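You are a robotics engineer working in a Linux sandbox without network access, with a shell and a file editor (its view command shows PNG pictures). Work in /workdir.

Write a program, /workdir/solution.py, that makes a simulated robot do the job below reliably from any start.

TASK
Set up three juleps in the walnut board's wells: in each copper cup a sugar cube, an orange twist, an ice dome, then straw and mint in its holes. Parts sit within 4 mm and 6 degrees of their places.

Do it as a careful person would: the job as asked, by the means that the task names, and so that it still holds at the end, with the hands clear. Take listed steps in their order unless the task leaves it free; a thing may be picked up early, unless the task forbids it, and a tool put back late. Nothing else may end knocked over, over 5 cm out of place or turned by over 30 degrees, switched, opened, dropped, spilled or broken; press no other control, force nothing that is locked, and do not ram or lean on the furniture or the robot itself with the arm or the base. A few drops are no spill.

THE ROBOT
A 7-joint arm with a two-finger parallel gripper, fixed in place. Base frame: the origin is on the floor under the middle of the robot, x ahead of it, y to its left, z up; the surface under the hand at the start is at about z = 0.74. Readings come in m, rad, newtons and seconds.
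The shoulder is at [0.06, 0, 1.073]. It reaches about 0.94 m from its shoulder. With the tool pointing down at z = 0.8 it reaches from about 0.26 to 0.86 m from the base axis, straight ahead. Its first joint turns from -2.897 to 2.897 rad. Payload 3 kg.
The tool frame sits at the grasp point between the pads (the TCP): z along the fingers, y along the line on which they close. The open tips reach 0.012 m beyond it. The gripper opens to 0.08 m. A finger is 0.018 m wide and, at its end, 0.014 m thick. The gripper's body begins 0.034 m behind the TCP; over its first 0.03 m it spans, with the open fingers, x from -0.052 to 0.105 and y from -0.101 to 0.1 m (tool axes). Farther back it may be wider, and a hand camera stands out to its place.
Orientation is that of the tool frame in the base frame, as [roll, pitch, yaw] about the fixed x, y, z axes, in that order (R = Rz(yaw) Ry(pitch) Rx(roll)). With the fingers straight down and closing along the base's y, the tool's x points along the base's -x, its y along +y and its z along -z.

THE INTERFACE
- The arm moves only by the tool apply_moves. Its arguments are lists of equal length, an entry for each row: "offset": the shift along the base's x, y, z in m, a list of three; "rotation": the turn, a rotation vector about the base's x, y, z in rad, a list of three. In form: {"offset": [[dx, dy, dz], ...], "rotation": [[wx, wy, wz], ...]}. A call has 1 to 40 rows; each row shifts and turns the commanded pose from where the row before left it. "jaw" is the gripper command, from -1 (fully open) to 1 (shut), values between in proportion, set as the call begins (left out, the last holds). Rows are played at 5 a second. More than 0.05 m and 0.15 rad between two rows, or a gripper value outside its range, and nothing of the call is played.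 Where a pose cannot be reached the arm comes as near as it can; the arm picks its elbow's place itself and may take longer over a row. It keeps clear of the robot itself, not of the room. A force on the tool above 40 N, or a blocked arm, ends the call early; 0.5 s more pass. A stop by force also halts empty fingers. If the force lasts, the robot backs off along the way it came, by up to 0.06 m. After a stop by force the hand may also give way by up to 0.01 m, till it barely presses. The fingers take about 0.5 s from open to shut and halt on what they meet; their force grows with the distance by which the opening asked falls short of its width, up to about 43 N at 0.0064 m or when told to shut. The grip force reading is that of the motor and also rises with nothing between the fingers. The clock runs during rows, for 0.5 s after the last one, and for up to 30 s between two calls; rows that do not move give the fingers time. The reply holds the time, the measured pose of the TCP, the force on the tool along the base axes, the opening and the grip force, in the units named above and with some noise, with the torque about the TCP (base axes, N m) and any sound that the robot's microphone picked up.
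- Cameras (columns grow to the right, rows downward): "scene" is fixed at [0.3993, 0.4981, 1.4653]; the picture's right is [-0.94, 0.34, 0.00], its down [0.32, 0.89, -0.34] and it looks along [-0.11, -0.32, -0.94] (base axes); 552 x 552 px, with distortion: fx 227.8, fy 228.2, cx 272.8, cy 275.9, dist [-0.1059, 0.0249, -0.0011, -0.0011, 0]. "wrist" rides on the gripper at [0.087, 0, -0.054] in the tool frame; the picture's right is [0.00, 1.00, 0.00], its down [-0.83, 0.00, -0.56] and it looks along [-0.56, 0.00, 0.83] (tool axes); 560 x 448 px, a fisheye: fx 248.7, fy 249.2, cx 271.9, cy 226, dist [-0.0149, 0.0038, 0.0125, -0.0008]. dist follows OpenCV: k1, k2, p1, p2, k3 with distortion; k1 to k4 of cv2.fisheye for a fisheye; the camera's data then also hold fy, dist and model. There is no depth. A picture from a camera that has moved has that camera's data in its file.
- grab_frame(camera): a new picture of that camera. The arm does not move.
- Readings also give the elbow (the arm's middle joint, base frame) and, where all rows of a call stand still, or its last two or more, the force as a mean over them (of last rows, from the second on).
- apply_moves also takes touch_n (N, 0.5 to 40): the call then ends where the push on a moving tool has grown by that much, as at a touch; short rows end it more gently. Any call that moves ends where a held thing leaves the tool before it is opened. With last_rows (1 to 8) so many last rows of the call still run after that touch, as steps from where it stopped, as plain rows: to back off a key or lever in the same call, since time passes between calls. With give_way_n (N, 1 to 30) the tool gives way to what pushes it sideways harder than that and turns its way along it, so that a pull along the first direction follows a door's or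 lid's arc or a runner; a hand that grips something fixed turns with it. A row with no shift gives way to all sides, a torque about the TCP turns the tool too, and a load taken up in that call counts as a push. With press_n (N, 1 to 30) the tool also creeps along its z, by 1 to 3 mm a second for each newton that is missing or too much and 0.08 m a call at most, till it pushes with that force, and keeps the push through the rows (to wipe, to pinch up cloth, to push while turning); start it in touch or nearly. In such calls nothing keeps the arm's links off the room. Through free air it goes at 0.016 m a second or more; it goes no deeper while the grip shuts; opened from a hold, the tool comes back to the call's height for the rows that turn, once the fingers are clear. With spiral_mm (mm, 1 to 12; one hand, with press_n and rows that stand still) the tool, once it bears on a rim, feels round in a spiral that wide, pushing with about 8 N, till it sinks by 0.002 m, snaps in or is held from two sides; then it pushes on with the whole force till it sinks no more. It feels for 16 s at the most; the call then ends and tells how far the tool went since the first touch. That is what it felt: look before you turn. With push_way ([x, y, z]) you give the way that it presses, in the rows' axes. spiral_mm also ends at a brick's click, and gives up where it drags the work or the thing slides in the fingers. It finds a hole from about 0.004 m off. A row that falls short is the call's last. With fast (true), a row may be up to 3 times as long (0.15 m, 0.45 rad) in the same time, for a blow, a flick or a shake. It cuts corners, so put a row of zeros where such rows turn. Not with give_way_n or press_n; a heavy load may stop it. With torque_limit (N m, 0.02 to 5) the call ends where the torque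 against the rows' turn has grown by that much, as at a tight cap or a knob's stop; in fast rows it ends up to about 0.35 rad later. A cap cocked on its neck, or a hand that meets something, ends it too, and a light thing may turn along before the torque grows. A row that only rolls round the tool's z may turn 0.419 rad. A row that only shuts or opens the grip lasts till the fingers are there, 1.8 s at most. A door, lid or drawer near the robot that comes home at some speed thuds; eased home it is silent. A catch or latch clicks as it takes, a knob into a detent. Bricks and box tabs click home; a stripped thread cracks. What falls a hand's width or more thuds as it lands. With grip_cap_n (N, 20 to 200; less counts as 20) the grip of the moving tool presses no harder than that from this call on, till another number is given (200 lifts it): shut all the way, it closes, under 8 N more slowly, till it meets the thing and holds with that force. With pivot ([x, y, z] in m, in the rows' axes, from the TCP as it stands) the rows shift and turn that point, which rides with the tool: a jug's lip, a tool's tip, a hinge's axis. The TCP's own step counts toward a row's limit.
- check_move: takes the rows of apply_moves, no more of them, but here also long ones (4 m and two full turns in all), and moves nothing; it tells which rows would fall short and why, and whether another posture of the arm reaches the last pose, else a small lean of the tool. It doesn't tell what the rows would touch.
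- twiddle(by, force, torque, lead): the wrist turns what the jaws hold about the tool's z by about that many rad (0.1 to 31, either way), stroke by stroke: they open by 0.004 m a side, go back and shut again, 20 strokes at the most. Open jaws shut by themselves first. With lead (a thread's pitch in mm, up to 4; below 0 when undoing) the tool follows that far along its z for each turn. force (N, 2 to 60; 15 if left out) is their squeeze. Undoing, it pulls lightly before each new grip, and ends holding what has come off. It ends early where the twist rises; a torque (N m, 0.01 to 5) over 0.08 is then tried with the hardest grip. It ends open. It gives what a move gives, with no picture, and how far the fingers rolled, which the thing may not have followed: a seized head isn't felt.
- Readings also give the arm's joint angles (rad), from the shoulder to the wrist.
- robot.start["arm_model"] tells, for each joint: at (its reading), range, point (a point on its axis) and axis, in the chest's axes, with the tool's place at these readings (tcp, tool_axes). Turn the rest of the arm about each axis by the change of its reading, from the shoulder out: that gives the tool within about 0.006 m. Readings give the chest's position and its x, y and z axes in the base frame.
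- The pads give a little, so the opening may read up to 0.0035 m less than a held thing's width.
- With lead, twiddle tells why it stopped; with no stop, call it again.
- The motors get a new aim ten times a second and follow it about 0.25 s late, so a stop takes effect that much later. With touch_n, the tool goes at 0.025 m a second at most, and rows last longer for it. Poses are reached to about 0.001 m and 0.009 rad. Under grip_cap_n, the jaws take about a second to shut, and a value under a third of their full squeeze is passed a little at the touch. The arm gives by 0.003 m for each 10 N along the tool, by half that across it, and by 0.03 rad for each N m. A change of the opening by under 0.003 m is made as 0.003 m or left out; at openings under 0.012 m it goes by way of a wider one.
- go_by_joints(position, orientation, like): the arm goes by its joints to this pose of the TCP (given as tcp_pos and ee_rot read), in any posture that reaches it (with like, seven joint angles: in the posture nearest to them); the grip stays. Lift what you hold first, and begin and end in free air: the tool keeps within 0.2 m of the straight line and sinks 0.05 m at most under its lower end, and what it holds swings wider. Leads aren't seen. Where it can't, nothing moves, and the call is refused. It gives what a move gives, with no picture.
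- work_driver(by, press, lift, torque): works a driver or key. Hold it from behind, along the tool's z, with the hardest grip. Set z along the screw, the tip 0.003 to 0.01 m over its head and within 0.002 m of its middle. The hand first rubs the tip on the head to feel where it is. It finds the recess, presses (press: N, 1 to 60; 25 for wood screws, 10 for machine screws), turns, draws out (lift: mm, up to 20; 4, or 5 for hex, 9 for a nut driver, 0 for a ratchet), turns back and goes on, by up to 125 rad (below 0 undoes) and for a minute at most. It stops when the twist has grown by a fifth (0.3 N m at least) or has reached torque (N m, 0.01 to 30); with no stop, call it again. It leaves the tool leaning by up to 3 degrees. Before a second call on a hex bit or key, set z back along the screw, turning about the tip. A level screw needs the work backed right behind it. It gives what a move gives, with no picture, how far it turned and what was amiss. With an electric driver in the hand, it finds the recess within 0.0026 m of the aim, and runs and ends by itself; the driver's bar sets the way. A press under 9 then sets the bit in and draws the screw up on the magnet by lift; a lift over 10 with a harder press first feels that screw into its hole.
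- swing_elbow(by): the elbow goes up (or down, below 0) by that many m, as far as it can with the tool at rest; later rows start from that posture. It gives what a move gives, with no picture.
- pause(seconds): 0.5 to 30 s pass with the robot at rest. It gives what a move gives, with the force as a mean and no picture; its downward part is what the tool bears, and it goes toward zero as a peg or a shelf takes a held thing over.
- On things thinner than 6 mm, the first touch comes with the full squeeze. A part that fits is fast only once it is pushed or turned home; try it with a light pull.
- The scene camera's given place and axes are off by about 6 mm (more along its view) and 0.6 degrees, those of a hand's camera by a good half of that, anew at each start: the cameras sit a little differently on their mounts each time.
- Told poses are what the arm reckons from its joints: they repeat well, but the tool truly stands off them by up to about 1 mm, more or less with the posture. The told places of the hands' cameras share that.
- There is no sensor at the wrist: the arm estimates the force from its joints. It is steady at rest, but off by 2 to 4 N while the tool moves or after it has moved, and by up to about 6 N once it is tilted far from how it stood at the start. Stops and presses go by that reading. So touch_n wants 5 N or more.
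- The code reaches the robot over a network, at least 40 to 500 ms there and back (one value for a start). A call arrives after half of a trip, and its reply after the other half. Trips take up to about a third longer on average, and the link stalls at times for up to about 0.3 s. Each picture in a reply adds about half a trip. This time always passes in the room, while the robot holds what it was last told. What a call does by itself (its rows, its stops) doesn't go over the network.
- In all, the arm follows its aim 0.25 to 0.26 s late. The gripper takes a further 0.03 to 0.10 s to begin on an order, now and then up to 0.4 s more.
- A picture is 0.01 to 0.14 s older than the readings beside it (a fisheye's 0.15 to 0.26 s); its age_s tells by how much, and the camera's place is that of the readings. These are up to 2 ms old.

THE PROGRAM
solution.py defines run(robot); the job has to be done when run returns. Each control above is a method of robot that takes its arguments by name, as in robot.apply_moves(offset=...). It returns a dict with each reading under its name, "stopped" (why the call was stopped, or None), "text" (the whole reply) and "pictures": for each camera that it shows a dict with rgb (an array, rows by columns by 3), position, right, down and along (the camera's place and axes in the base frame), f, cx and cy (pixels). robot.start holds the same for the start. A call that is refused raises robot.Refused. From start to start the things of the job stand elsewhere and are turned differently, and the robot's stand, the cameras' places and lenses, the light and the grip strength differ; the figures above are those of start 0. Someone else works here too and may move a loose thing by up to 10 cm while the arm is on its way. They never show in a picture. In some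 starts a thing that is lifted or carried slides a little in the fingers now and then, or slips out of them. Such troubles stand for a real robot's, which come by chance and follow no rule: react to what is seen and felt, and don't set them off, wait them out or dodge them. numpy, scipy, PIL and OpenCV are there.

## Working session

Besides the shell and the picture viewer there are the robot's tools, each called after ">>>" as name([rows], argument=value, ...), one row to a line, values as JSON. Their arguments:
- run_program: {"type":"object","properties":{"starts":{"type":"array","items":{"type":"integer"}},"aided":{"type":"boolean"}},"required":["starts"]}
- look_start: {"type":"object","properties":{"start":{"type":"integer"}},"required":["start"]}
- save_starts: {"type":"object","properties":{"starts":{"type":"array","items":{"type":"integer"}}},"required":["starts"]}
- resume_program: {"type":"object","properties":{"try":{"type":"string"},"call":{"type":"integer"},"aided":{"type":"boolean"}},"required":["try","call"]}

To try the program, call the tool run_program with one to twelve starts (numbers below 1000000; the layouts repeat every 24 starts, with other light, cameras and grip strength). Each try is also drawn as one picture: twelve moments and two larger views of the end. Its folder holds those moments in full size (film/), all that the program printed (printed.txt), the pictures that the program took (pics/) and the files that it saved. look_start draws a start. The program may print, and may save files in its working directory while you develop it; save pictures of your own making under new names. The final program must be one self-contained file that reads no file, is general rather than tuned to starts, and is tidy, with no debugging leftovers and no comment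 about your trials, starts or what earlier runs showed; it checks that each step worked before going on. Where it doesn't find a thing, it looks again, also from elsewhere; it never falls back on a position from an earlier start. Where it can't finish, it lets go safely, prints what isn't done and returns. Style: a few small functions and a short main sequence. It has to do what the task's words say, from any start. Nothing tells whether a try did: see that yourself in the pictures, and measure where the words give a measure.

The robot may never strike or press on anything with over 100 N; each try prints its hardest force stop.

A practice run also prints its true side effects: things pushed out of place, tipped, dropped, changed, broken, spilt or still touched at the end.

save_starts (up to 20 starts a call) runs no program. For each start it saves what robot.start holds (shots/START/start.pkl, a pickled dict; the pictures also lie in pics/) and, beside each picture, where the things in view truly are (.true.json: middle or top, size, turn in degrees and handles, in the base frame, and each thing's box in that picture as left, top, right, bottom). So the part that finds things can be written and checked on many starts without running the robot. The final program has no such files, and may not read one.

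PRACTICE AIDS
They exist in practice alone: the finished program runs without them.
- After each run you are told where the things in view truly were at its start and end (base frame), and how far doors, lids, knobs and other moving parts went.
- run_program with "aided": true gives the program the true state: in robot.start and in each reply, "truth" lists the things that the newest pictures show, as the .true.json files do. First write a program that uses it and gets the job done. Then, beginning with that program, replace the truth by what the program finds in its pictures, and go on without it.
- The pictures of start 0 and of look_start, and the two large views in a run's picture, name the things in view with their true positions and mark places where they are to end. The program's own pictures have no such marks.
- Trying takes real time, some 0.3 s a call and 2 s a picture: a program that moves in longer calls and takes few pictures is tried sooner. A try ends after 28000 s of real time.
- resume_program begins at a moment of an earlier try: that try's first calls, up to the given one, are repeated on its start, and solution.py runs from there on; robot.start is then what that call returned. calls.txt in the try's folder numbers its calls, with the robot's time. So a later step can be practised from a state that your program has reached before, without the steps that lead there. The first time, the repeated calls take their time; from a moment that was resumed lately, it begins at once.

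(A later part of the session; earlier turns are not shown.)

```bash
cd /workdir && cat src/e_find.py src/f_stick.py
```

```text
# ------------------------------------------------------------------ finding things by their edges

def steepest(profiles, span):
    """Where each profile rises most steeply, and by how much per metre."""
    slope = ndimage.gaussian_filter1d(profiles, 1.5, order=1, mode="nearest") / (span[1] - span[0])
    rows, best = np.arange(len(slope)), np.clip(slope.argmax(1), 1, len(span) - 2)
    before, top, after = slope[rows, best - 1], slope[rows, best], slope[rows, best + 1]
    shift = np.clip(0.5 * (before - after) / np.minimum(before - 2 * top + after, -1e-9), -1, 1)
    return span[best] + shift * (span[1] - span[0]), top


def fit_outline(pictures, outline, guess, slack, reaches=(0.005, 0.0025), shows=None, shade=lambda p: p.gray):
    """Fits an outline's figures to dark-to-bright edges; tells the share of the outline that was met.

    outline(figures) gives level edges as points, each with the direction to its brighter side.
    """
    figures = guess = np.array(guess, float)
    slack = np.array(slack)
    for reach in reaches:
        points, normals = outline(figures)
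        span, marks = np.linspace(-reach, reach, 21), []
        for picture in pictures:
            pixels, weight = picture.view_of(points[:, None] + span[:, None] * normals[:, None])
            offset, rise = steepest(picture.at(shade(picture), pixels), span)
            weight = weight.min(1) * (shows(picture, points, normals) if shows else 1.0)
            marks += [np.c_[np.arange(len(points)), np.tile(picture.place, (len(points), 1)),
                            points + offset[:, None] * normals, weight, rise][weight > 0]]
        marks = np.vstack(marks)
        if len(marks) < 12:
            return guess, 0.0
        index, lens, spot, clear = marks[:, 0].astype(int), marks[:, 1:4], marks[:, 4:7], ramp(marks[:, 8], 4, 20)
        weight = marks[:, 7] / marks[:, 7].max()

        def gaps(figures):
            points, normals = (part[index] for part in outline(figures))
            met = lens + (spot - lens) * ((points[:, 2] - lens[:, 2]) / (spot[:, 2] - lens[:, 2]))[:, None]
            return ((met - points) * normals).sum(1) / 0.0005

        def misfit(figures):
            gap = gaps(figures)
            return np.r_[np.sqrt(weight * clear) * gap / (1 + gap ** 2) ** 0.35, (figures - guess) / slack]

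        figures = least_squares(misfit, figures, x_scale=slack, max_nfev=30).x
    return figures, np.average(clear * (np.abs(gaps(figures)) < 2), weights=weight)


def rectangle(half_length, half_width, step):
    """Points round a rectangle, short of its corners, with their outward directions."""
    points, normals = [], []
    for side in (-1, 1):
        for t in np.linspace(-0.75, 0.75, max(int(1.5 * half_length / step), 5)):
            points.append([t * half_length, side * half_width, 0.0])
            normals.append([0.0, side, 0.0])
        for t in np.linspace(-0.75, 0.75, max(int(1.5 * half_width / step), 5)):
            points.append([side * half_length, t * half_width, 0.0])
            normals.append([side, 0.0, 0.0])
    return np.array(points), np.array(normals)


def far_side(picture, points, normals):
    """Tells which edges of a top face stand free against what lies behind them."""
    return ((points - picture.place) * normals).sum(1) > 0.0


def fit_board(pictures, middle, yaw):
    points, normals = rectangle(*BOARD_SIZE[:2], 0.004)
    sides, ways = len(points), circle(36)
    points = np.vstack([points] + [ways * WELL_RADIUS + [k * WELL_PITCH, 0, 0] for k in (-1, 0, 1)])
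    normals = np.vstack([normals, ways, ways, ways])
    well = np.arange(len(points)) >= sides

    def outline(f):
        grown = points + normals * np.where(well, f[4], f[3])[:, None]
        return grown @ turn(f[2] * UP).T + [f[0], f[1], COUNTER + BOARD_SIZE[2]], normals @ turn(f[2] * UP).T

    f, share = fit_outline(pictures, outline, [*middle[:2], yaw, 0, 0], [0.01, 0.01, 0.1, 1e-4, 1e-4],
                           (0.008, 0.004, 0.0025), lambda *edge: far_side(*edge) | well)
    return Part(BOARD, at_height(f, COUNTER), f[2], quality=share)


def find_boards(pictures, middle, reach):
    grid, (length, width, height) = Grid(middle, reach + BOARD_SIZE[0], 0.003), BOARD_SIZE
    walnut = blend(pictures, (ramp(p.red, 0.07, 0.15) * ramp(p.light, -0.15, -0.35) * ramp(p.blue, -0.42, -0.28)
                              for p in pictures), grid.points(COUNTER + height))
    score, middle, yaw = grid.best(
        lambda yaw: 3 * grid.box(walnut, yaw, length, width) - 2 * grid.box(walnut, yaw, length + 0.01, width + 0.01),
        np.radians(np.arange(0, 180, 2)), COUNTER)
    return sure([fit_board(pictures, middle, yaw)] if score > 0.6 else [], 0.35)


def sure(parts, least):
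    """The parts that were seen well enough, the best first, each once."""
    kept = []
    for part in sorted(parts, key=lambda part: -part.quality):
        if part.quality >= least and all(np.linalg.norm(part.middle - other.middle) > 0.008 for other in kept):
            kept.append(part)
    return kept


def fit_cup(pictures, rim):
    ways = circle(48)
    f, share = fit_outline(pictures, lambda f: (f[:3] + ways * f[3], ways), [*rim, CUP_MOUTH],
                           [0.01, 0.01, 0.002, 0.0003])
    return Part(CUP, f[:3] - CUP_HEIGHT * UP, quality=share)


def find_cups(pictures, middle, reach, floor=COUNTER):
    grid = Grid(middle, reach + 0.035, 0.002)
    inside = blend(pictures, (ramp(p.light, -0.7, -1.4) * ramp(p.red - p.blue, 0.0, 0.2) for p in pictures),
                   grid.points(floor + CUP_HEIGHT))
    score = grid.ring(inside, 0.019, 0.026) - grid.ring(inside, 0.030, 0.035)
    return sure([fit_cup(pictures, rim) for rim in grid.peaks(score, 0.3, 0.03, floor + CUP_HEIGHT)], 0.5)


def fit_dome(pictures, middle, yaw):
    ways, side = np.tile(circle(20), (2, 1)), np.repeat([-1.0, 1.0], 20)
    slope = np.outer(0.45 * side * ways[:, 0], UP)

    def outline(f):
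        points = np.outer(side * HOLE_OFFSET, [1, 0, 0]) + (ways - slope) * f[4]
        return points @ turn(f[3] * UP).T + f[:3], ways @ turn(f[3] * UP).T

    f, share = fit_outline(pictures, outline, [*middle, yaw, HOLE_RADIUS], [0.005, 0.005, 0.002, 0.3, 0.0003],
                           (0.003, 0.002))
    return Part(DOME, f[:3] - HOLE_HEIGHT * UP, f[3], quality=share)


def find_domes(pictures, middle, reach, floor=COUNTER + FLOOR):
    grid, z = Grid(middle, reach + 0.022, 0.0012), floor + HOLE_HEIGHT
    gray, cool = cv2.split(blend(pictures, (np.dstack([p.gray, p.blue - p.red]) for p in pictures), grid.points(z)))
    around = grid.ring(gray, 0.006, 0.009)
    score = (1 - grid.ring(gray, 0.0, 0.0035) / (around + 0.05)) * ramp(around, 0.35, 0.6)
    holes = grid.peaks(score * ramp(grid.ring(cool, 0.006, 0.009), 0.02, 0.1), 0.15, 0.006, z)
    return sure([fit_dome(pictures, (a + b) / 2, bearing(b - a)) for i, a in enumerate(holes) for b in holes[:i]
                 if abs(apart(a, b) - 2 * HOLE_OFFSET) < 0.004], 0.7)


def fit_cube(pictures, top, reach=0.005, shade=lambda p: p.gray):
    grid, half = Grid(top, reach + 0.015, 0.0005), CUBE_SIDE / 2
    gray, near = blend(pictures, map(shade, pictures), grid.points(top[2])), grid.round(top, reach)
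    _, top, yaw = grid.best(lambda yaw: grid.box(gray, yaw, half, half) - grid.box(gray, yaw, 0.01, 0.01) + near,
                            np.radians(np.arange(0, 90, 5)), top[2])
    points, normals = rectangle(half, half, 0.001)

    def outline(f):
        return (points + normals * f[4]) @ turn(f[3] * UP).T + f[:3], -normals @ turn(f[3] * UP).T

    f, share = fit_outline(pictures, outline, [*top, yaw, 0.0], [0.003, 0.003, 0.0005, 0.2, 0.0003], (0.002, 0.0015),
                           lambda picture, points, normals: np.where(far_side(picture, points, -normals), 1.0, 0.3),
                           shade)
    return Part(CUBE, f[:3] - CUBE_SIDE * UP, f[3], quality=share)


def find_cubes(pictures, middle, reach, floor=COUNTER + FLOOR):
    grid = Grid(middle, reach + 0.017, 0.0012)
    white = blend(pictures, (np.minimum(p.gray, 1.1) * ramp(p.red - p.blue, 0.3, 0.15) for p in pictures),
                  grid.points(floor + CUBE_SIDE))
    score = grid.ring(white, 0.0, 0.006) - grid.ring(white, 0.012, 0.017)
    return sure([fit_cube(pictures, top) for top in grid.peaks(score, 0.25, 0.008, floor + CUBE_SIDE)], 0.72)


def peel(picture):
    return ramp(picture.red, 0.15, 0.4) * ramp(picture.blue, -0.15, -0.5)


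def fit_twist(pictures, top, shade=lambda p: peel(p) * np.minimum(p.gray / 0.5, 1.2), cup=None):
    """A twist by the two turns of its peel. They look the same from either end."""
    grid = Grid(top, 0.022, 0.0005)
    orange = blend(pictures, map(shade, pictures), grid.points(top[2])) * (grid.round(cup.foot, 0.022) if cup else 1)
    near = grid.round(top, 0.006)

    def bands(x, y):
        return (abs(y) < 0.0075) & (abs(abs(x + 0.21 * y) - 0.005) < 0.0042)

    def beside(x, y):
        return (abs(y) < 0.011) & (abs(x + 0.21 * y) < 0.013) & ~bands(x, y)

    score, top, yaw = grid.best(
        lambda yaw: grid.mean(orange, bands, 0.015, yaw) - grid.mean(orange, beside, 0.019, yaw) + near,
        np.radians(np.arange(0, 180, 2)), top[2])
    return Part(TWIST, top - TWIST_TOP * UP, yaw, quality=score - 1)


def find_twists(pictures, middle, reach, floor=COUNTER + FLOOR):
    grid = Grid(middle, reach + 0.018, 0.0012)
    orange = blend(pictures, map(peel, pictures), grid.points(floor + TWIST_TOP))
    score = grid.ring(orange, 0.0, 0.007) - 1.5 * grid.ring(orange, 0.014, 0.018)
    return sure([fit_twist(pictures, top) for top in grid.peaks(score, 0.5, 0.008, floor + TWIST_TOP)], 0.45)


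def fit_in_cup(kind, pictures, cup, seat):
    """The cube or twist on a cup's floor, where shade and copper dull its colours."""
    if kind is CUBE:
        return fit_cube(pictures, cup.pose((FLOOR + CUBE_SIDE) * UP), 0.017, lambda p: 0.5 * ramp(p.red, 0.4, 0.0))
    return fit_twist(pictures, seat(TWIST_TOP * UP), lambda p: ramp(-p.blue - 0.3 * p.red, 0.1, 0.3), cup)


# ------------------------------------------------------------------ finding straws and stalks

def leaf(picture):
    return ramp(np.minimum(-1.5 * picture.red - 0.6 * picture.blue, -0.9 * picture.blue + 0.05), 0.08, 0.32)


def soot(picture):
    return ramp(picture.light, -0.6, -1.3) * ramp(picture.red, 0.3, 0.15)


def thin(layer):
    """What is left of a layer without its broad patches."""
    return cv2.morphologyEx(layer, cv2.MORPH_TOPHAT, cv2.getStructuringElement(cv2.MORPH_ELLIPSE, (19, 19)))


def agreed_points(pictures, layers, middle, reach):
    """Points in the room on which the marked pixels of several pictures agree."""
    rng, cloud, levels = np.random.default_rng(0), [], COUNTER + np.arange(0.001, 0.14, 0.002)
    wide = [cv2.dilate(layer, np.ones((2, 2))) for layer in layers]
    for picture, layer in zip(pictures, layers):
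        smooth = cv2.GaussianBlur(layer, (0, 0), 1.5)
        crest = (smooth >= cv2.dilate(smooth, np.ones((1, 3)))) | (smooth >= cv2.dilate(smooth, np.ones((3, 1))))
        pixels = np.argwhere(crest & (layer > 0.5) & (picture.free > 0))[:, ::-1]
        if len(pixels):
            ground = picture.on_level(pixels, COUNTER + 0.03)
            pixels = pixels[np.maximum(np.abs(ground - middle)[:, :2].max(1) - reach,
                                       np.linalg.norm(ground - picture.place, axis=1) - 0.5) < 0.03]
        if len(pixels):
            pixels = rng.permutation(pixels)[:700]
            rays = picture.rays(pixels)[:, None]
            points = picture.place + rays * (levels[:, None] - picture.place[2]) / rays[..., 2:]
            others = [k for k, other in enumerate(pictures) if other is not picture]
            support = blend([pictures[k] for k in others], [wide[k] for k in others], points)
            cloud.append(points[np.arange(len(points)), support.argmax(1)][support.max(1) > 0.45])
    return np.vstack(cloud + [np.zeros((0, 3))])


def straight_runs(cloud, most=8):
    """Stretches of a stick's length that a cloud covers well, as their middle and direction."""
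    rng, runs, cloud = np.random.default_rng(0), [], thinned(cloud, 0.002)
    while len(cloud) > 10 and len(runs) < most:
        best = (0, None)
        for a in cloud[rng.integers(len(cloud), size=150)]:
            near = cloud[np.linalg.norm(cloud - a, axis=1) < 0.1] - a
            ways = unit(rng.permutation(near[np.linalg.norm(near, axis=1) > 0.03])[:30])
            along = ways @ near.T
            close = (near ** 2).sum(1) - along ** 2 < 0.0025 ** 2
            for k in np.argsort(-close.sum(1))[:6]:
                covered = len(np.unique(np.round(along[k, close[k]] / 0.004)))
                if covered > best[0]:
                    best = (covered, near[close[k]] + a)
        if best[0] < 9:
            break
        middle = best[1].mean(0)
        way = np.linalg.svd(best[1] - middle, full_matrices=False)[2][0]
        runs.append((middle, way))
        along = (cloud - middle) @ way
        cloud = cloud[(np.linalg.norm(cloud - middle - np.outer(along, way), axis=1) > 0.007) | (abs(along) > 0.1)]
    return runs


def fit_line(pictures, layers, start, end, radius):
    """Fits a stretch of a stick to the stripes that it makes in the pictures; tells the share that was met."""
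    share = 0.0
    for reach in (0.005, 0.003):
        way, steps = unit(end - start), np.linspace(0, 1, 24)[:, None]
        points, span, marks = start + steps * (end - start), np.arange(-40, 41) * (reach + 2 * radius) / 40, []
        stripe = np.where(np.abs(span) < radius, 1.0, -1.0)[np.abs(span) < 2 * radius]
        for picture, layer in zip(pictures, layers):
            across = unit(np.cross(way, points - picture.place))
            pixels, weight = picture.view_of(points[:, None] + span[:, None] * across[:, None])
            slant = np.linalg.norm(np.cross(way, unit(points - picture.place)), axis=1)
            match = ndimage.correlate1d(picture.at(layer, pixels), 2 * stripe / len(stripe), mode="nearest")
            match[:, np.abs(span) > reach] = -1.0
            crest = np.maximum(match - 0.7 * match.max(1, keepdims=True), 0.0) + 1e-9
            spot = points + across * (crest @ span / crest.sum(1))[:, None]
            normal = unit(np.cross(way, spot - picture.place))
            marks.append(np.c_[steps, normal, (normal * spot).sum(1), weight.min(1) * slant ** 2, match.max(1)])
        marks = np.vstack(marks)
        step, normal, level = marks[:, :1], marks[:, 1:4], marks[:, 4]
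        weight, clear = marks[:, 5] / (marks[:, 5].max() + 1e-9), ramp(marks[:, 6], 0.15, 0.45)
        rows = np.c_[(1 - step) * normal, step * normal]
        ends = prior = np.r_[start, end]
        for _ in range(8):
            gap = (rows @ ends - level) / 0.0006
            trust = weight * clear / (1 + gap ** 2)
            ends = prior + np.linalg.solve((rows.T * trust) @ rows + 0.01 * np.eye(6), (rows.T * trust) @ (level - rows @ prior))
        start, end = ends[:3], ends[3:]
        share = (weight * clear * (np.abs(gap) < 2)).sum() / (weight.sum() + 1e-9)
    return start, end, share


def line_end(pictures, layers, guess, way, reach):
    """Where a stripe that runs along way stops, near the guess, and how sharply."""
    span = np.arange(-reach, reach, 0.0004)
    profile = blend(pictures, layers, guess + np.outer(span, way))
    drop = -ndimage.gaussian_filter1d(profile, 5.0, order=1, mode="nearest")
    return guess + span[drop.argmax()] * way, drop.max() * 12.5


def fit_mint(pictures, middle, way):
    """The stalk whose stem runs through middle."""
    layers, span = [leaf(p) for p in pictures], np.arange(-0.11, 0.11, 0.002)
    line = middle + np.outer(span, way)
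    green = [ramp(-1.5 * p.red - 0.6 * p.blue, 0.12, 0.3) for p in pictures]
    bulk = ndimage.gaussian_filter1d(blend(pictures, green, line[:, None] + ring_round(way, 0.007)).mean(1), 2.5)
    core, options = blend(pictures, layers, line), []
    for side in (1, -1):
        behind = side * (span[:, None] - span)
        stem = (behind > 0.015) & (behind < CROWN)
        score = np.minimum(bulk, 0.6) + 0.2 * bulk + (stem * (core - bulk)).sum(1) / 47
        options.append((score.max(), side, score.argmax()))
    _, side, at = max(options)
    low, high, share = fit_line(pictures, layers, line[at] - 0.1 * side * way, line[at] - 0.022 * side * way, STEM_RADIUS)
    way = unit(high - low)
    foot, sharp = line_end(pictures, layers, low - 0.011 * way, -way, 0.008)
    if sharp < 0.3:
        foot = low + (0.1 - CROWN) * way
    return Part(MINT, foot, bearing(way), way, quality=share * (bulk[at] > 0.3))


def find_mint(pictures, middle, reach):
    cloud = agreed_points(pictures, [thin(leaf(p)) for p in pictures], middle, reach + 0.06)
    return sure([fit_mint(pictures, *run) for run in straight_runs(cloud)], 0.42)


def fit_straw(pictures, middle, way):
    """The straw that runs through middle, measured from its upper end."""
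    layers, way = [soot(p) for p in pictures], way * np.sign(way[2] + 1e-9)
    low, high, _ = fit_line(pictures, layers, middle - 0.025 * way, middle + 0.025 * way, STRAW_RADIUS)
    way = unit(high - low)
    line = (low + high) / 2 + np.outer(np.arange(-0.02, 0.11, 0.002), way)
    stripe = blend(pictures, layers, line) - blend(pictures, layers, line[:, None] + ring_round(way, 0.009)).mean(1)
    top = line[np.argmax(np.cumsum(stripe - 0.25))]
    low, high, share = fit_line(pictures, layers, top - 0.08 * way, top - 0.008 * way, STRAW_RADIUS)
    way = unit(high - low)
    top, _ = line_end(pictures, layers, high + 0.008 * way, way, 0.012)
    foot = top - STICK * way
    if way[2] > 0.95 and abs(foot[2] - COUNTER - 0.012) < 0.014:
        return Part(STRAW, foot + (COUNTER + 0.006 - foot[2]) * way, way=way, quality=share)
    return Part(STRAW, foot, way=way, quality=0.0)


def find_straws(pictures, middle, reach):
    cloud = agreed_points(pictures, [thin(soot(p)) for p in pictures], middle, reach)
    return sure([fit_straw(pictures, *run) for run in straight_runs(cloud)], 0.6)


def stain(kind, picture):
    return leaf(picture) if kind is MINT else soot(picture)


def fit_planted(kind, pictures, seat):
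    """The straw or stalk that stands in a dome's hole."""
    layers = [stain(kind, picture) for picture in pictures]
    rises = np.linspace(0.006, 0.034 if kind is MINT else 0.062, 8)[:, None]
    trials = np.stack(np.meshgrid(*[np.linspace(-1, 1, count) for count in (7, 7, 1, 13, 13, 1)]), -1).reshape(-1, 1, 6)
    lines = seat + HOLE_DEPTH * UP + trials[..., :3] * [0.0045, 0.0045, 0] + rises * (UP + trials[..., 3:] * [0.16, 0.16, 0])
    line = lines[blend(pictures, [cv2.GaussianBlur(layer, (0, 0), 2) for layer in layers], lines).mean(1).argmax()]
    low, high, share = fit_line(pictures, layers, line[0], line[-1], kind.outline[0][1])
    way = unit(high - low)
    return Part(kind, low + way * (seat[2] - low[2]) / way[2], way=way, quality=share)


def fit_held(picture, kind, pose):
    """The straw or stalk that hangs from the fingers about at this pose, measured by its free end."""
    layers, radius = [stain(kind, picture)], kind.outline[0][1]
    length = pose.inverse()(picture.tool.p)[2]
    low, high, share = fit_line([picture], layers, pose(0.008 * UP), pose((length - 0.03) * UP), radius)
    way = unit(high - low)
    end, sharp = line_end([picture], layers, low - 0.008 * way, -way, 0.025)
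    lens = picture.place + radius * unit(np.cross(way, np.cross(end - picture.place, way)))
    top, ray = high + 0.03 * way - lens, unit(end - picture.place)
    foot = lens + ray * (ray @ top + np.sqrt(max((ray @ top) ** 2 - top @ top + length ** 2, 0.0)))
    stick = Part(kind, foot, quality=share * (sharp > 0.3))
    stick.pose = Pose(foot, turn(swing(pose.R[:, 2], lens + top - foot)) @ pose.R)
    return stick


FINDERS = {BOARD.name: find_boards, CUP.name: find_cups, CUBE.name: find_cubes, TWIST.name: find_twists,
           DOME.name: find_domes, STRAW.name: find_straws, MINT.name: find_mint}


def find(kind, pictures, middle, reach, **where):
    """The things of a kind that the pictures show within reach of a place, the best seen first."""
    return [part for part in FINDERS[kind.name](pictures, middle, reach, **where) if apart(part.middle, middle) < reach]
```

```bash
cd /workdir && cat src/g_room.py src/h_plan.py src/i_hand.py
```

```text
# ------------------------------------------------------------------ what stands on the counter

class Pair:
    """The heights that two pictures, taken side by side from one level, show by stereo."""
    CELL, LEVEL, RANGE = 0.0013, COUNTER - 0.012, 128

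    def __init__(self, a, b):
        self.lens, base = a.place, apart(a.place, b.place)
        along = heading(bearing(b.place - a.place))
        self.axes = self.CELL * np.array([np.cross(UP, along), along])
        self.corner = at_height(a.place, self.LEVEL) - np.array([277, 231 + self.RANGE]) @ self.axes
        rows, columns = np.indices((554, 540 + self.RANGE), np.int16)
        plane = np.dstack([rows, columns]) @ np.float32(self.axes) + np.float32(self.corner)
        spots = [picture.pixels(plane) for picture in (a, b)]
        lift = np.uint8(np.clip(110 * np.sqrt(np.arange(256) / 50), 0, 255))
        left, right = (lift[picture.at(picture.rgb, at)] for picture, at in zip((a, b), spots))
        matcher = cv2.StereoSGBM_create(0, self.RANGE, 5, P1=300, P2=2400, disp12MaxDiff=1, uniquenessRatio=10,
                                        speckleWindowSize=60, speckleRange=2, mode=cv2.STEREO_SGBM_MODE_SGBM_3WAY)
        shift = np.float32(matcher.compute(left, right)) / 16
        free = [cv2.erode(p.at(p.free, at), np.ones((7, 7))) > 0 for p, at in zip((a, b), spots)]
        known = (shift > 0) & free[0] & free[1][rows, np.clip(columns - np.int16(shift), 0, columns)]
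        points = plane + (np.float32(self.lens) - plane) * (shift / (float(base / self.CELL) + shift))[..., None]
        self.rise = np.float16(np.where(known, points[..., 2] - COUNTER, np.nan))
        raised = points[..., 2] > COUNTER + 0.012
        self.points = thinned(np.vstack([points[::2, ::2][(known & raised)[::2, ::2]],
                                         points[::12, ::12][(known & ~raised)[::12, ::12]]]), 0.003)

    def gap(self, points):
        """How far below the points the surface is seen, along the lines of sight; nan where unknown."""
        spot = self.lens + (points - self.lens) * ((self.LEVEL - self.lens[2]) / (points[:, 2:] - self.lens[2]))
        cells = np.round(self.axes @ (spot - self.corner).T / self.CELL ** 2)
        return points[:, 2] - COUNTER - ndimage.map_coordinates(np.float32(self.rise), cells, order=0, cval=np.nan)


def surfaces(pictures):
    """Points on the counter and on what stands there, where the stereo pairs of a row of pictures agree."""
    pairs = [Pair(a, b) for a, b in zip(pictures, pictures[1:])
             if 0.03 < apart(a.place, b.place) < 0.12 and abs(a.place[2] - b.place[2]) < 0.004]
    kept = []
    for points in np.array_split(thinned(np.vstack([pair.points for pair in pairs]), 0.003), 8):
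        gaps = np.array([pair.gap(points) for pair in pairs])
        agree, through = (np.abs(gaps) < 0.005).sum(0), (gaps > 0.012).sum(0)
        kept.append(points[(agree >= 3) & (agree > 0.8 * through)])
    return np.vstack(kept)


def hand_skin(width):
    """Points on the fingers, the gripper's body, the camera and the wrist, in the tool frame."""
    boxes = [([-0.021, -0.102, -0.044], [0.021, 0.102, -0.034], 0.005),
             ([-0.032, -0.104, -0.1], [0.032, 0.104, -0.042], 0.006),
             ([-0.052, -0.021, -0.085], [0.11, 0.021, -0.041], 0.006)]
    for side in (-1, 1):
        for back, front, thick in ((0.002, FINGERTIP, 0.015), (-0.01, 0.002, 0.02), (-0.034, -0.01, 0.026)):
            boxes.append(([-PAD[0], side * width / 2, back], [PAD[0], side * (width / 2 + thick), front], 0.004))
    wrist = [radius * circle(40) - back * UP for back, radius in zip(np.arange(0.1, 0.3, 0.01), [0.047] * 5 + [0.062] * 15)]
    return np.vstack([box_skin(*box) for box in boxes] + wrist)


class Relief:
    """The height of everything on the counter, to keep the hand and its load clear of it."""
    MARGINS = (0.0, 0.003, 0.006, 0.010, 0.016)
    FINES = (12.0, 3.0, 1.2, 0.5, 0.2)

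    def __init__(self, points, parts, middle, far):
        self.grid = Grid(middle, 0.8, 0.002)
        self.counter = cv2.morphologyEx(self.drawn(points), cv2.MORPH_CLOSE, self.disc(0.02)) > 0
        own = cv2.dilate(self.drawn(np.vstack([part.pose(skin(part.kind)) for part in parts])), self.disc(0.011))
        dish = self.drawn(np.array([part.pose(0.025 * UP) for part in parts if part.kind in (CUBE, TWIST)]).reshape(-1, 3))
        dish = cv2.dilate(dish, self.disc(0.05))
        self.taken = (dish > 0) | (own > COUNTER + 0.06)
        points = points[points[:, 2] > np.maximum(np.maximum(own + 0.015, dish), COUNTER + 0.018)[self.cells(points)]]
        area = self.patch_area(points)
        cards = points[((points - middle) @ far > 0.15) & (points[:, 2] > COUNTER + 0.045) & (area > 0.002)][::3]
        self.fixed = self.drawn(points[area > 0.00012])
        for rise in np.arange(0, 0.22, 0.005):  # the tops of the leaning cards lie too near the camera for stereo
            higher = cards + rise * (UP + np.tan(np.radians(30)) * far)
            self.fixed = np.maximum(self.fixed, self.drawn(higher[higher[:, 2] < 1.01]))
        self.fixed = cv2.dilate(self.fixed, np.ones((2, 2)))
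        self.stand(parts)

    def patch_area(self, points):
        """The area of the connected patch that each point belongs to. Tiny patches are noise."""
        patches = cv2.morphologyEx(np.uint8(self.drawn(points) > 0), cv2.MORPH_CLOSE, np.ones((3, 3)))
        labels = cv2.connectedComponents(patches)[1]
        return np.bincount(labels.ravel())[labels[self.cells(points)]] * self.grid.cell ** 2

    def disc(self, radius):
        size = 2 * int(np.ceil(radius / self.grid.cell)) + 1
        return cv2.getStructuringElement(cv2.MORPH_ELLIPSE, (size, size))

    def cells(self, points):
        cells = np.clip(np.round(self.grid.cells(points)).astype(int), 0, self.grid.size - 1)
        return cells[..., 1], cells[..., 0]

    def drawn(self, points):
        image = np.zeros((self.grid.size, self.grid.size), np.float32)
        np.maximum.at(image, self.cells(points), points[:, 2].astype(np.float32))
        return image

    def stand(self, parts):
        """Takes these parts as standing among the fixed things."""
        heights = np.maximum(self.fixed, self.drawn(np.vstack([part.pose(skin(part.kind)) for part in parts])))
        self.ceilings = [cv2.dilate(heights, self.disc(margin)) + margin for margin in self.MARGINS]
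        return self

    def fine(self, points):
        """A cost that grows as the points come near to anything, or to what stands above them."""
        if points[:, 2].min() < COUNTER + 0.001:
            return np.inf
        cells = self.cells(points)
        depths = [(ceiling[cells] - points[:, 2]).max() for ceiling in self.ceilings]
        return sum(fine * (0.3 + 0.7 * ramp(depth, 0, 0.015)) for fine, depth in zip(self.FINES, depths) if depth > 0)

    def open_spots(self):
        """Places on the bare counter, those with the most room round them first."""
        def room(blocked):
            return cv2.distanceTransform(np.uint8(~blocked), cv2.DIST_L2, 5) * self.grid.cell

        level = np.minimum(room(~self.counter), room(self.taken | (self.ceilings[0] > 0)))
        return self.grid.peaks(np.minimum(level, 0.09) + 0.2 * np.minimum(room(self.ceilings[0] > COUNTER + 0.04), 0.2)
                               + 0.01 * level, 0.06, 0.02, COUNTER, most=60)

    def headroom(self, points):
        """How far the points have to be raised to pass over everything."""
        return (np.maximum(self.ceilings[-1][self.cells(points)], COUNTER + 0.03) - points[:, 2]).max()


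# ------------------------------------------------------------------ choosing a grip

def tips(pose):
    """The corners of the fingertips, seen along the line on which they close."""
    return pose([[-PAD[0], 0, FINGERTIP], [PAD[0], 0, FINGERTIP]])


def grasp_on(kind, tilt, yaw):
    """The tool's pose in a part's frame. Leaves, and things taken aslant, are held nearer to the fingertips."""
    return Pose(kind.grip * UP, facing(yaw, tilt)).backed(0.004 * (kind is MINT or abs(tilt) > 0.5))


def crown_grasps(stalk):
    """Tool poses that take a lying stalk by its leaves from any side, with the fingers beside its stem."""
    crown, poses = stalk.pose(CROWN * UP), []
    for yaw in ALL_ROUND:
        across, along = -stalk.way @ heading(yaw), abs(stalk.way @ heading(yaw + np.pi / 2)) + 1e-6
        aside = max(0.0, PAD[0] + 0.002 + (STEM_RADIUS - np.hypot(0.010 * along, 0.016 * across) * abs(across)) / along)
        for tilt in (0.0, 0.25, -0.25, 0.5, -0.5):
            pose = Pose(crown - np.sign(across) * aside * heading(yaw), facing(yaw, tilt))
            poses.append(pose.shifted(UP * (crown[2] - 0.011 - tips(pose)[:, 2].min())))
    return poses


def parting(kind):
    """The opening that lets go of a part."""
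    return kind.opening if kind in (CUP, DOME, MINT) else kind.width + 0.005


def release_pose(kind, seat, grasp):
    """The tool's pose for letting go of a part over its seat, the fingertips just clear of the cup or the straw."""
    pose = seat @ grasp
    if kind in (CUP, STRAW):
        return pose
    top = seat.p[2] + (STICK + 0.003 if kind is MINT else CUP_HEIGHT - kind.seat[2] + 0.0015)
    return pose.shifted(UP * (top - tips(pose)[:, 2].min()))


def sight_line(grasp):
    """Points between the camera and the foot of a held stick, in the tool frame."""
    return np.linspace(LENS, grasp.inverse()(0.03 * UP), 40)[:-4]


class Planner:
    """Weighs tool poses by the room round the hand and by the arm's reach."""
    LIMIT = 11.0

    def __init__(self, joints, relief):
        self.joints, self.relief, self.shunned = joints, relief, []

    def cost(self, pose, hand):
        lean = np.arccos(np.clip(-pose.R[2, 2], -1, 1))
        if lean > 1.55:
            return np.inf
        failed = sum(np.linalg.norm(pose.p - other.p) < 0.012 and np.abs(pose.R - other.R).max() < 0.4
                     for other in self.shunned)
        return max(self.relief.fine(pose(hand)), self.relief.fine(pose.backed(0.04)(hand))) + 0.3 * lean ** 2 + 3 * failed

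    def strain(self, pose, rise):
        """The cost of reaching a pose, and the same pose this much higher, with the arm."""
        postures = []
        for near in (pose, pose.backed(0.03), pose.shifted(rise * UP)):
            postures.append(self.joints.solve(near))
            if postures[-1] is None:
                return np.inf
        forearm = self.joints.forearm(postures[0])
        return self.relief.fine(forearm) + 0.3 * self.relief.fine(forearm - 0.03 * UP) + 2 * ramp(postures[0][3], 0.8, 0.5)

    def costs(self, poses, hand, rise=0.025, within=4.0):
        """The cost of each pose; those out of reach, and those much worse than the best, count as impossible."""
        costs, best = np.array([self.cost(pose, hand) for pose in poses]), np.inf
        for k in np.argsort(costs):
            costs[k] += self.strain(poses[k], rise) if costs[k] < min(self.LIMIT, best + within) else np.inf
            best = min(best, costs[k])
        return np.where(costs < self.LIMIT, costs, np.inf)

    def best(self, poses, opening):
        """The least cost among the poses, and the pose that has it."""
        costs = self.costs(poses, hand_skin(opening), within=0.0)
        return costs.min(), poses[costs.argmin()]

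    def grasp(self, part, seat, at_pick, at_seat):
        """The cost of the best way to take a part to its seat, the grasp, and the seat's turn that goes with it,
        given what else stands about at either end."""
        kind, best = part.kind, (np.inf, None, 0.0)
        yaws, rise = np.array(kind.sides), 0.07 if kind in (DOME, STRAW, MINT) else 0.025
        spin = np.abs(wrap(yaws[:, None] - yaws))
        alike = np.abs(wrap(spin, 2 * np.pi / kind.turns)) < 1e-6
        turning = np.where(alike, 0.0 if kind.turns == ROUND else 0.3 * (spin > 0.1), np.inf)
        picking, seating = copy(self).among(at_pick), copy(self).among(at_seat)
        for rank, tilt in enumerate(kind.tilts):
            grasps = [grasp_on(kind, tilt, yaw) for yaw in yaws]
            if 0.15 * rank < best[0]:
                pick = picking.costs([part.pose @ grasp for grasp in grasps], hand_skin(kind.opening)) + 0.15 * rank
                if pick.min() < best[0]:
                    hand = np.vstack([hand_skin(parting(kind))] + [sight_line(grasps[0])] * (kind is MINT))
                    total = pick[:, None] + turning + seating.costs([release_pose(kind, seat, g) for g in grasps], hand, rise)
                    i, j = np.unravel_index(total.argmin(), total.shape)
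                    best = min(best, (total[i, j], grasps[i], yaws[j] - yaws[i]), key=lambda option: option[0])
        return best

    def among(self, parts):
        self.relief = copy(self.relief).stand(parts)
        return self


# ------------------------------------------------------------------ moving, looking and gripping

class Trouble(Exception):
    """Something that keeps a step from going as planned."""


class Hand(Arm):
    """The arm with its camera and its load. It keeps clear of what its relief holds."""

    def __init__(self, robot):
        super().__init__(robot)
        self.mount, self.white, self.relief = np.zeros(6), None, None
        self.load = self.held = None
        self.sights, self.dice = [], np.random.default_rng(0)

    def shape(self):
        """Points on the hand and its load, in the tool frame."""
        load = [self.held(skin(self.load.kind, 0.004))] if self.load else []
        return np.vstack([hand_skin(self.width)] + load)

    def headroom(self, pose, shape):
        return self.relief.headroom(pose(shape)) if self.relief else 0.0

    def holds(self, kind):
        """A straw is held too lightly for the grip force to tell; the camera checks on that."""
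        return abs(self.width - kind.width) < 0.004 and (self.squeeze > 3 or kind is STRAW)

    def check_load(self):
        if self.load and not self.holds(self.load.kind):
            raise Trouble(f"a {self.load.kind.name} slipped from the fingers")

    def go(self, *poses, **options):
        arrived = self.move(*poses, **options)
        self.check_load()
        if not arrived:
            raise Trouble("the arm was stopped on its way")

    def within_reach(self, pose):
        """The pose, drawn towards the middle of the arm's range as far as it has to be."""
        way = heading(self.joints.azimuth(pose.p)) * np.sign(0.55 - apart(pose.p, self.joints.shoulder))
        nearer = (pose.shifted(pull * way) for pull in np.arange(0, 0.3, 0.015))
        return next((near for near in nearer if self.joints.solve(near) is not None), pose)

    def pass_over(self, goal):
        """Goes to a pose, over whatever stands in the way; tells whether the joints could follow."""
        shape, path = self.shape(), [self.aim] + self.steps(self.aim, goal, 0.015)
        rises, way = [self.headroom(pose, shape) for pose in path], []
        if max(rises) > 0.001:
            level = max(pose.p[2] + max(rise, 0.0) for pose, rise in zip(path, rises))
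            way = [self.within_reach(Pose(at_height(end.p, level), end.R)) for end in (self.aim, self.aim, goal, goal)]
        arrived = self.move(*way, goal, goal, goal, goal)
        self.check_load()
        if self.stopped:
            raise Trouble("the arm met something on its way")
        return arrived

    def aloft(self, pose):
        """A pose like this one, high over the counter and at an easy reach."""
        return self.within_reach(Pose(at_height(self.joints.shoulder, 1.09) + 0.47 * heading(self.joints.azimuth(pose.p)),
                                      pose.R))

    def travel(self, goal):
        """Goes to a pose; where the arm has wound itself up on the way, it unwinds high over the counter."""
        if self.pass_over(goal) and self.joints.swivel(self.q) < 0.5 and abs(self.q[0]) < 2.6:
            return
        if self.pass_over(self.aloft(self.aim)) or self.pose.p[2] > 0.97:
            self.by_joints(self.aloft(goal))
        if not self.pass_over(goal):
            raise Trouble("the arm couldn't get to a place")

    def frame(self):
        self.rest()
        self.check_load()
        data = self.robot.grab_frame(camera="wrist")["pictures"]["wrist"]
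        self.sights.append((self.pose.R, told_axes(data)))
        return data, self.pose, self.width

    def snap(self):
        """A picture, with the tool's pose as the camera's data tell it, which is finer than the arm's reading."""
        data, pose, width = self.frame()
        tool = Pose(pose.p, told_axes(data).T @ tool_from_camera(self.sights)[0])
        return Picture(data, tool, width, self.mount, self.white)

    def level(self, axes):
        """Rocks the wrist until it comes to rest along these axes, more exactly than it can be told to."""
        goal = Pose(self.aim.p, tool_from_camera(self.sights)[1] @ axes)
        for slack in np.linspace(0.0006, 0.0012, 300):
            if (np.linalg.norm(self.pose.R[:, 2] - goal.R[:, 2]) < slack + 0.0004
                    and np.linalg.norm(self.snap().tool.R[:, 2] - axes[:, 2]) < slack):
                return
            self.go(Pose(goal.p, turn(self.dice.uniform(-0.04, 0.04, 3)) @ goal.R), goal)

    def settle(self, goal, slack=0.0004):
        """Nudges the load until its foot stands over the goal's, making up for the play in the joints."""
        for allowed in np.linspace(slack, 2 * slack, 16):
            miss = goal.p - (self.pose @ self.held).p
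            if np.hypot(*miss[:2]) < allowed:
                return
            self.go(self.aim.shifted(np.clip(0.8 * miss, -0.002, 0.002) * [1, 1, 0]))

    def viewpoint(self, lens, yaw, tilt):
        """The pose that takes the camera to a place, or as near as the arm and the things on the counter let it."""
        azimuth, shape = self.joints.azimuth(lens), self.shape()
        yaw = azimuth + np.clip(0.8 + wrap(yaw - azimuth - 0.8), -1.85, 3.45)
        way = heading(azimuth) * np.sign(0.55 - apart(lens, self.joints.shoulder))
        for pull, lean in product(np.arange(0, 0.3, 0.02), (0.0, 0.15, 0.3)):
            R = turn(lean * np.cross(UP, way)) @ facing(yaw, tilt)
            pose = Pose(lens + pull * way - R @ LENS, R)
            pose = pose.shifted(UP * max(self.headroom(pose, shape), 0.0))
            if self.joints.solve(pose) is not None:
                return pose
        return self.aim

    def look(self, lens, yaw, tilt=0.0):
        self.travel(self.viewpoint(lens, yaw, tilt))
        return self.snap()

    def look_round(self, spot, yaw, height=0.16, spread=0.3):
        """Three pictures of a spot from above, facing along yaw unless another way gets nearer."""
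        best = (np.inf, [])
        for aside in (0.0, 0.5 * np.pi, -0.5 * np.pi, np.pi):
            lenses = spot + height * (UP + spread * np.array([[-1.1, 1, 0], [-1.1, -1, 0], [0.4, 0, 0]])
                                      @ turn((yaw + aside) * UP).T)
            poses = [self.viewpoint(lens, yaw + aside, -0.15) for lens in lenses]
            miss = sum(2 * apart(pose(LENS), lens) + 0.5 * (pose(LENS) - lens)[2] for pose, lens in zip(poses, lenses))
            best = min(best, (miss + 0.01 * abs(aside), poses), key=lambda option: option[0])
            if best[0] < 0.03:
                break
        pictures = []
        for pose in best[1]:
            self.travel(pose)
            pictures.append(self.snap())
        return pictures

    def pinch_lightly(self, kind):
        """The jaws stop only roughly where asked, so they close to a straw's own width until they happen to bite."""
        for spare in np.linspace(0.0004, 0.0, 25):
            self.open(kind.pinch + spare)
            self.go(self.aim, self.aim, self.aim)
            if self.squeeze > 1.5:
                return True
            self.open(kind.opening - 0.003)
        return False

    def grip(self, part, grasp):
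        """Closes on a part and works out how it sits between the pads."""
        if part.kind is STRAW:
            caught = self.pinch_lightly(STRAW)
        else:
            self.open(part.kind.pinch)
            self.go(self.aim)
            caught = self.holds(part.kind)
        if not caught:
            raise Trouble(f"the fingers missed a {part.kind.name}")
        off = self.snap().tool.inverse() @ part.pose @ grasp
        self.load = part
        self.held = Pose(off.p * [1, 0, 1], turn(turn_vector(off.R) * [0, 1, 0])) @ grasp.inverse()

    def release(self):
        """Lets go, and draws the fingers back."""
        part, self.load = self.load, None
        part.pose = self.pose @ self.held
        self.open(parting(part.kind))
        self.go(self.aim, self.aim.backed(0.04), stride=0.015)
```

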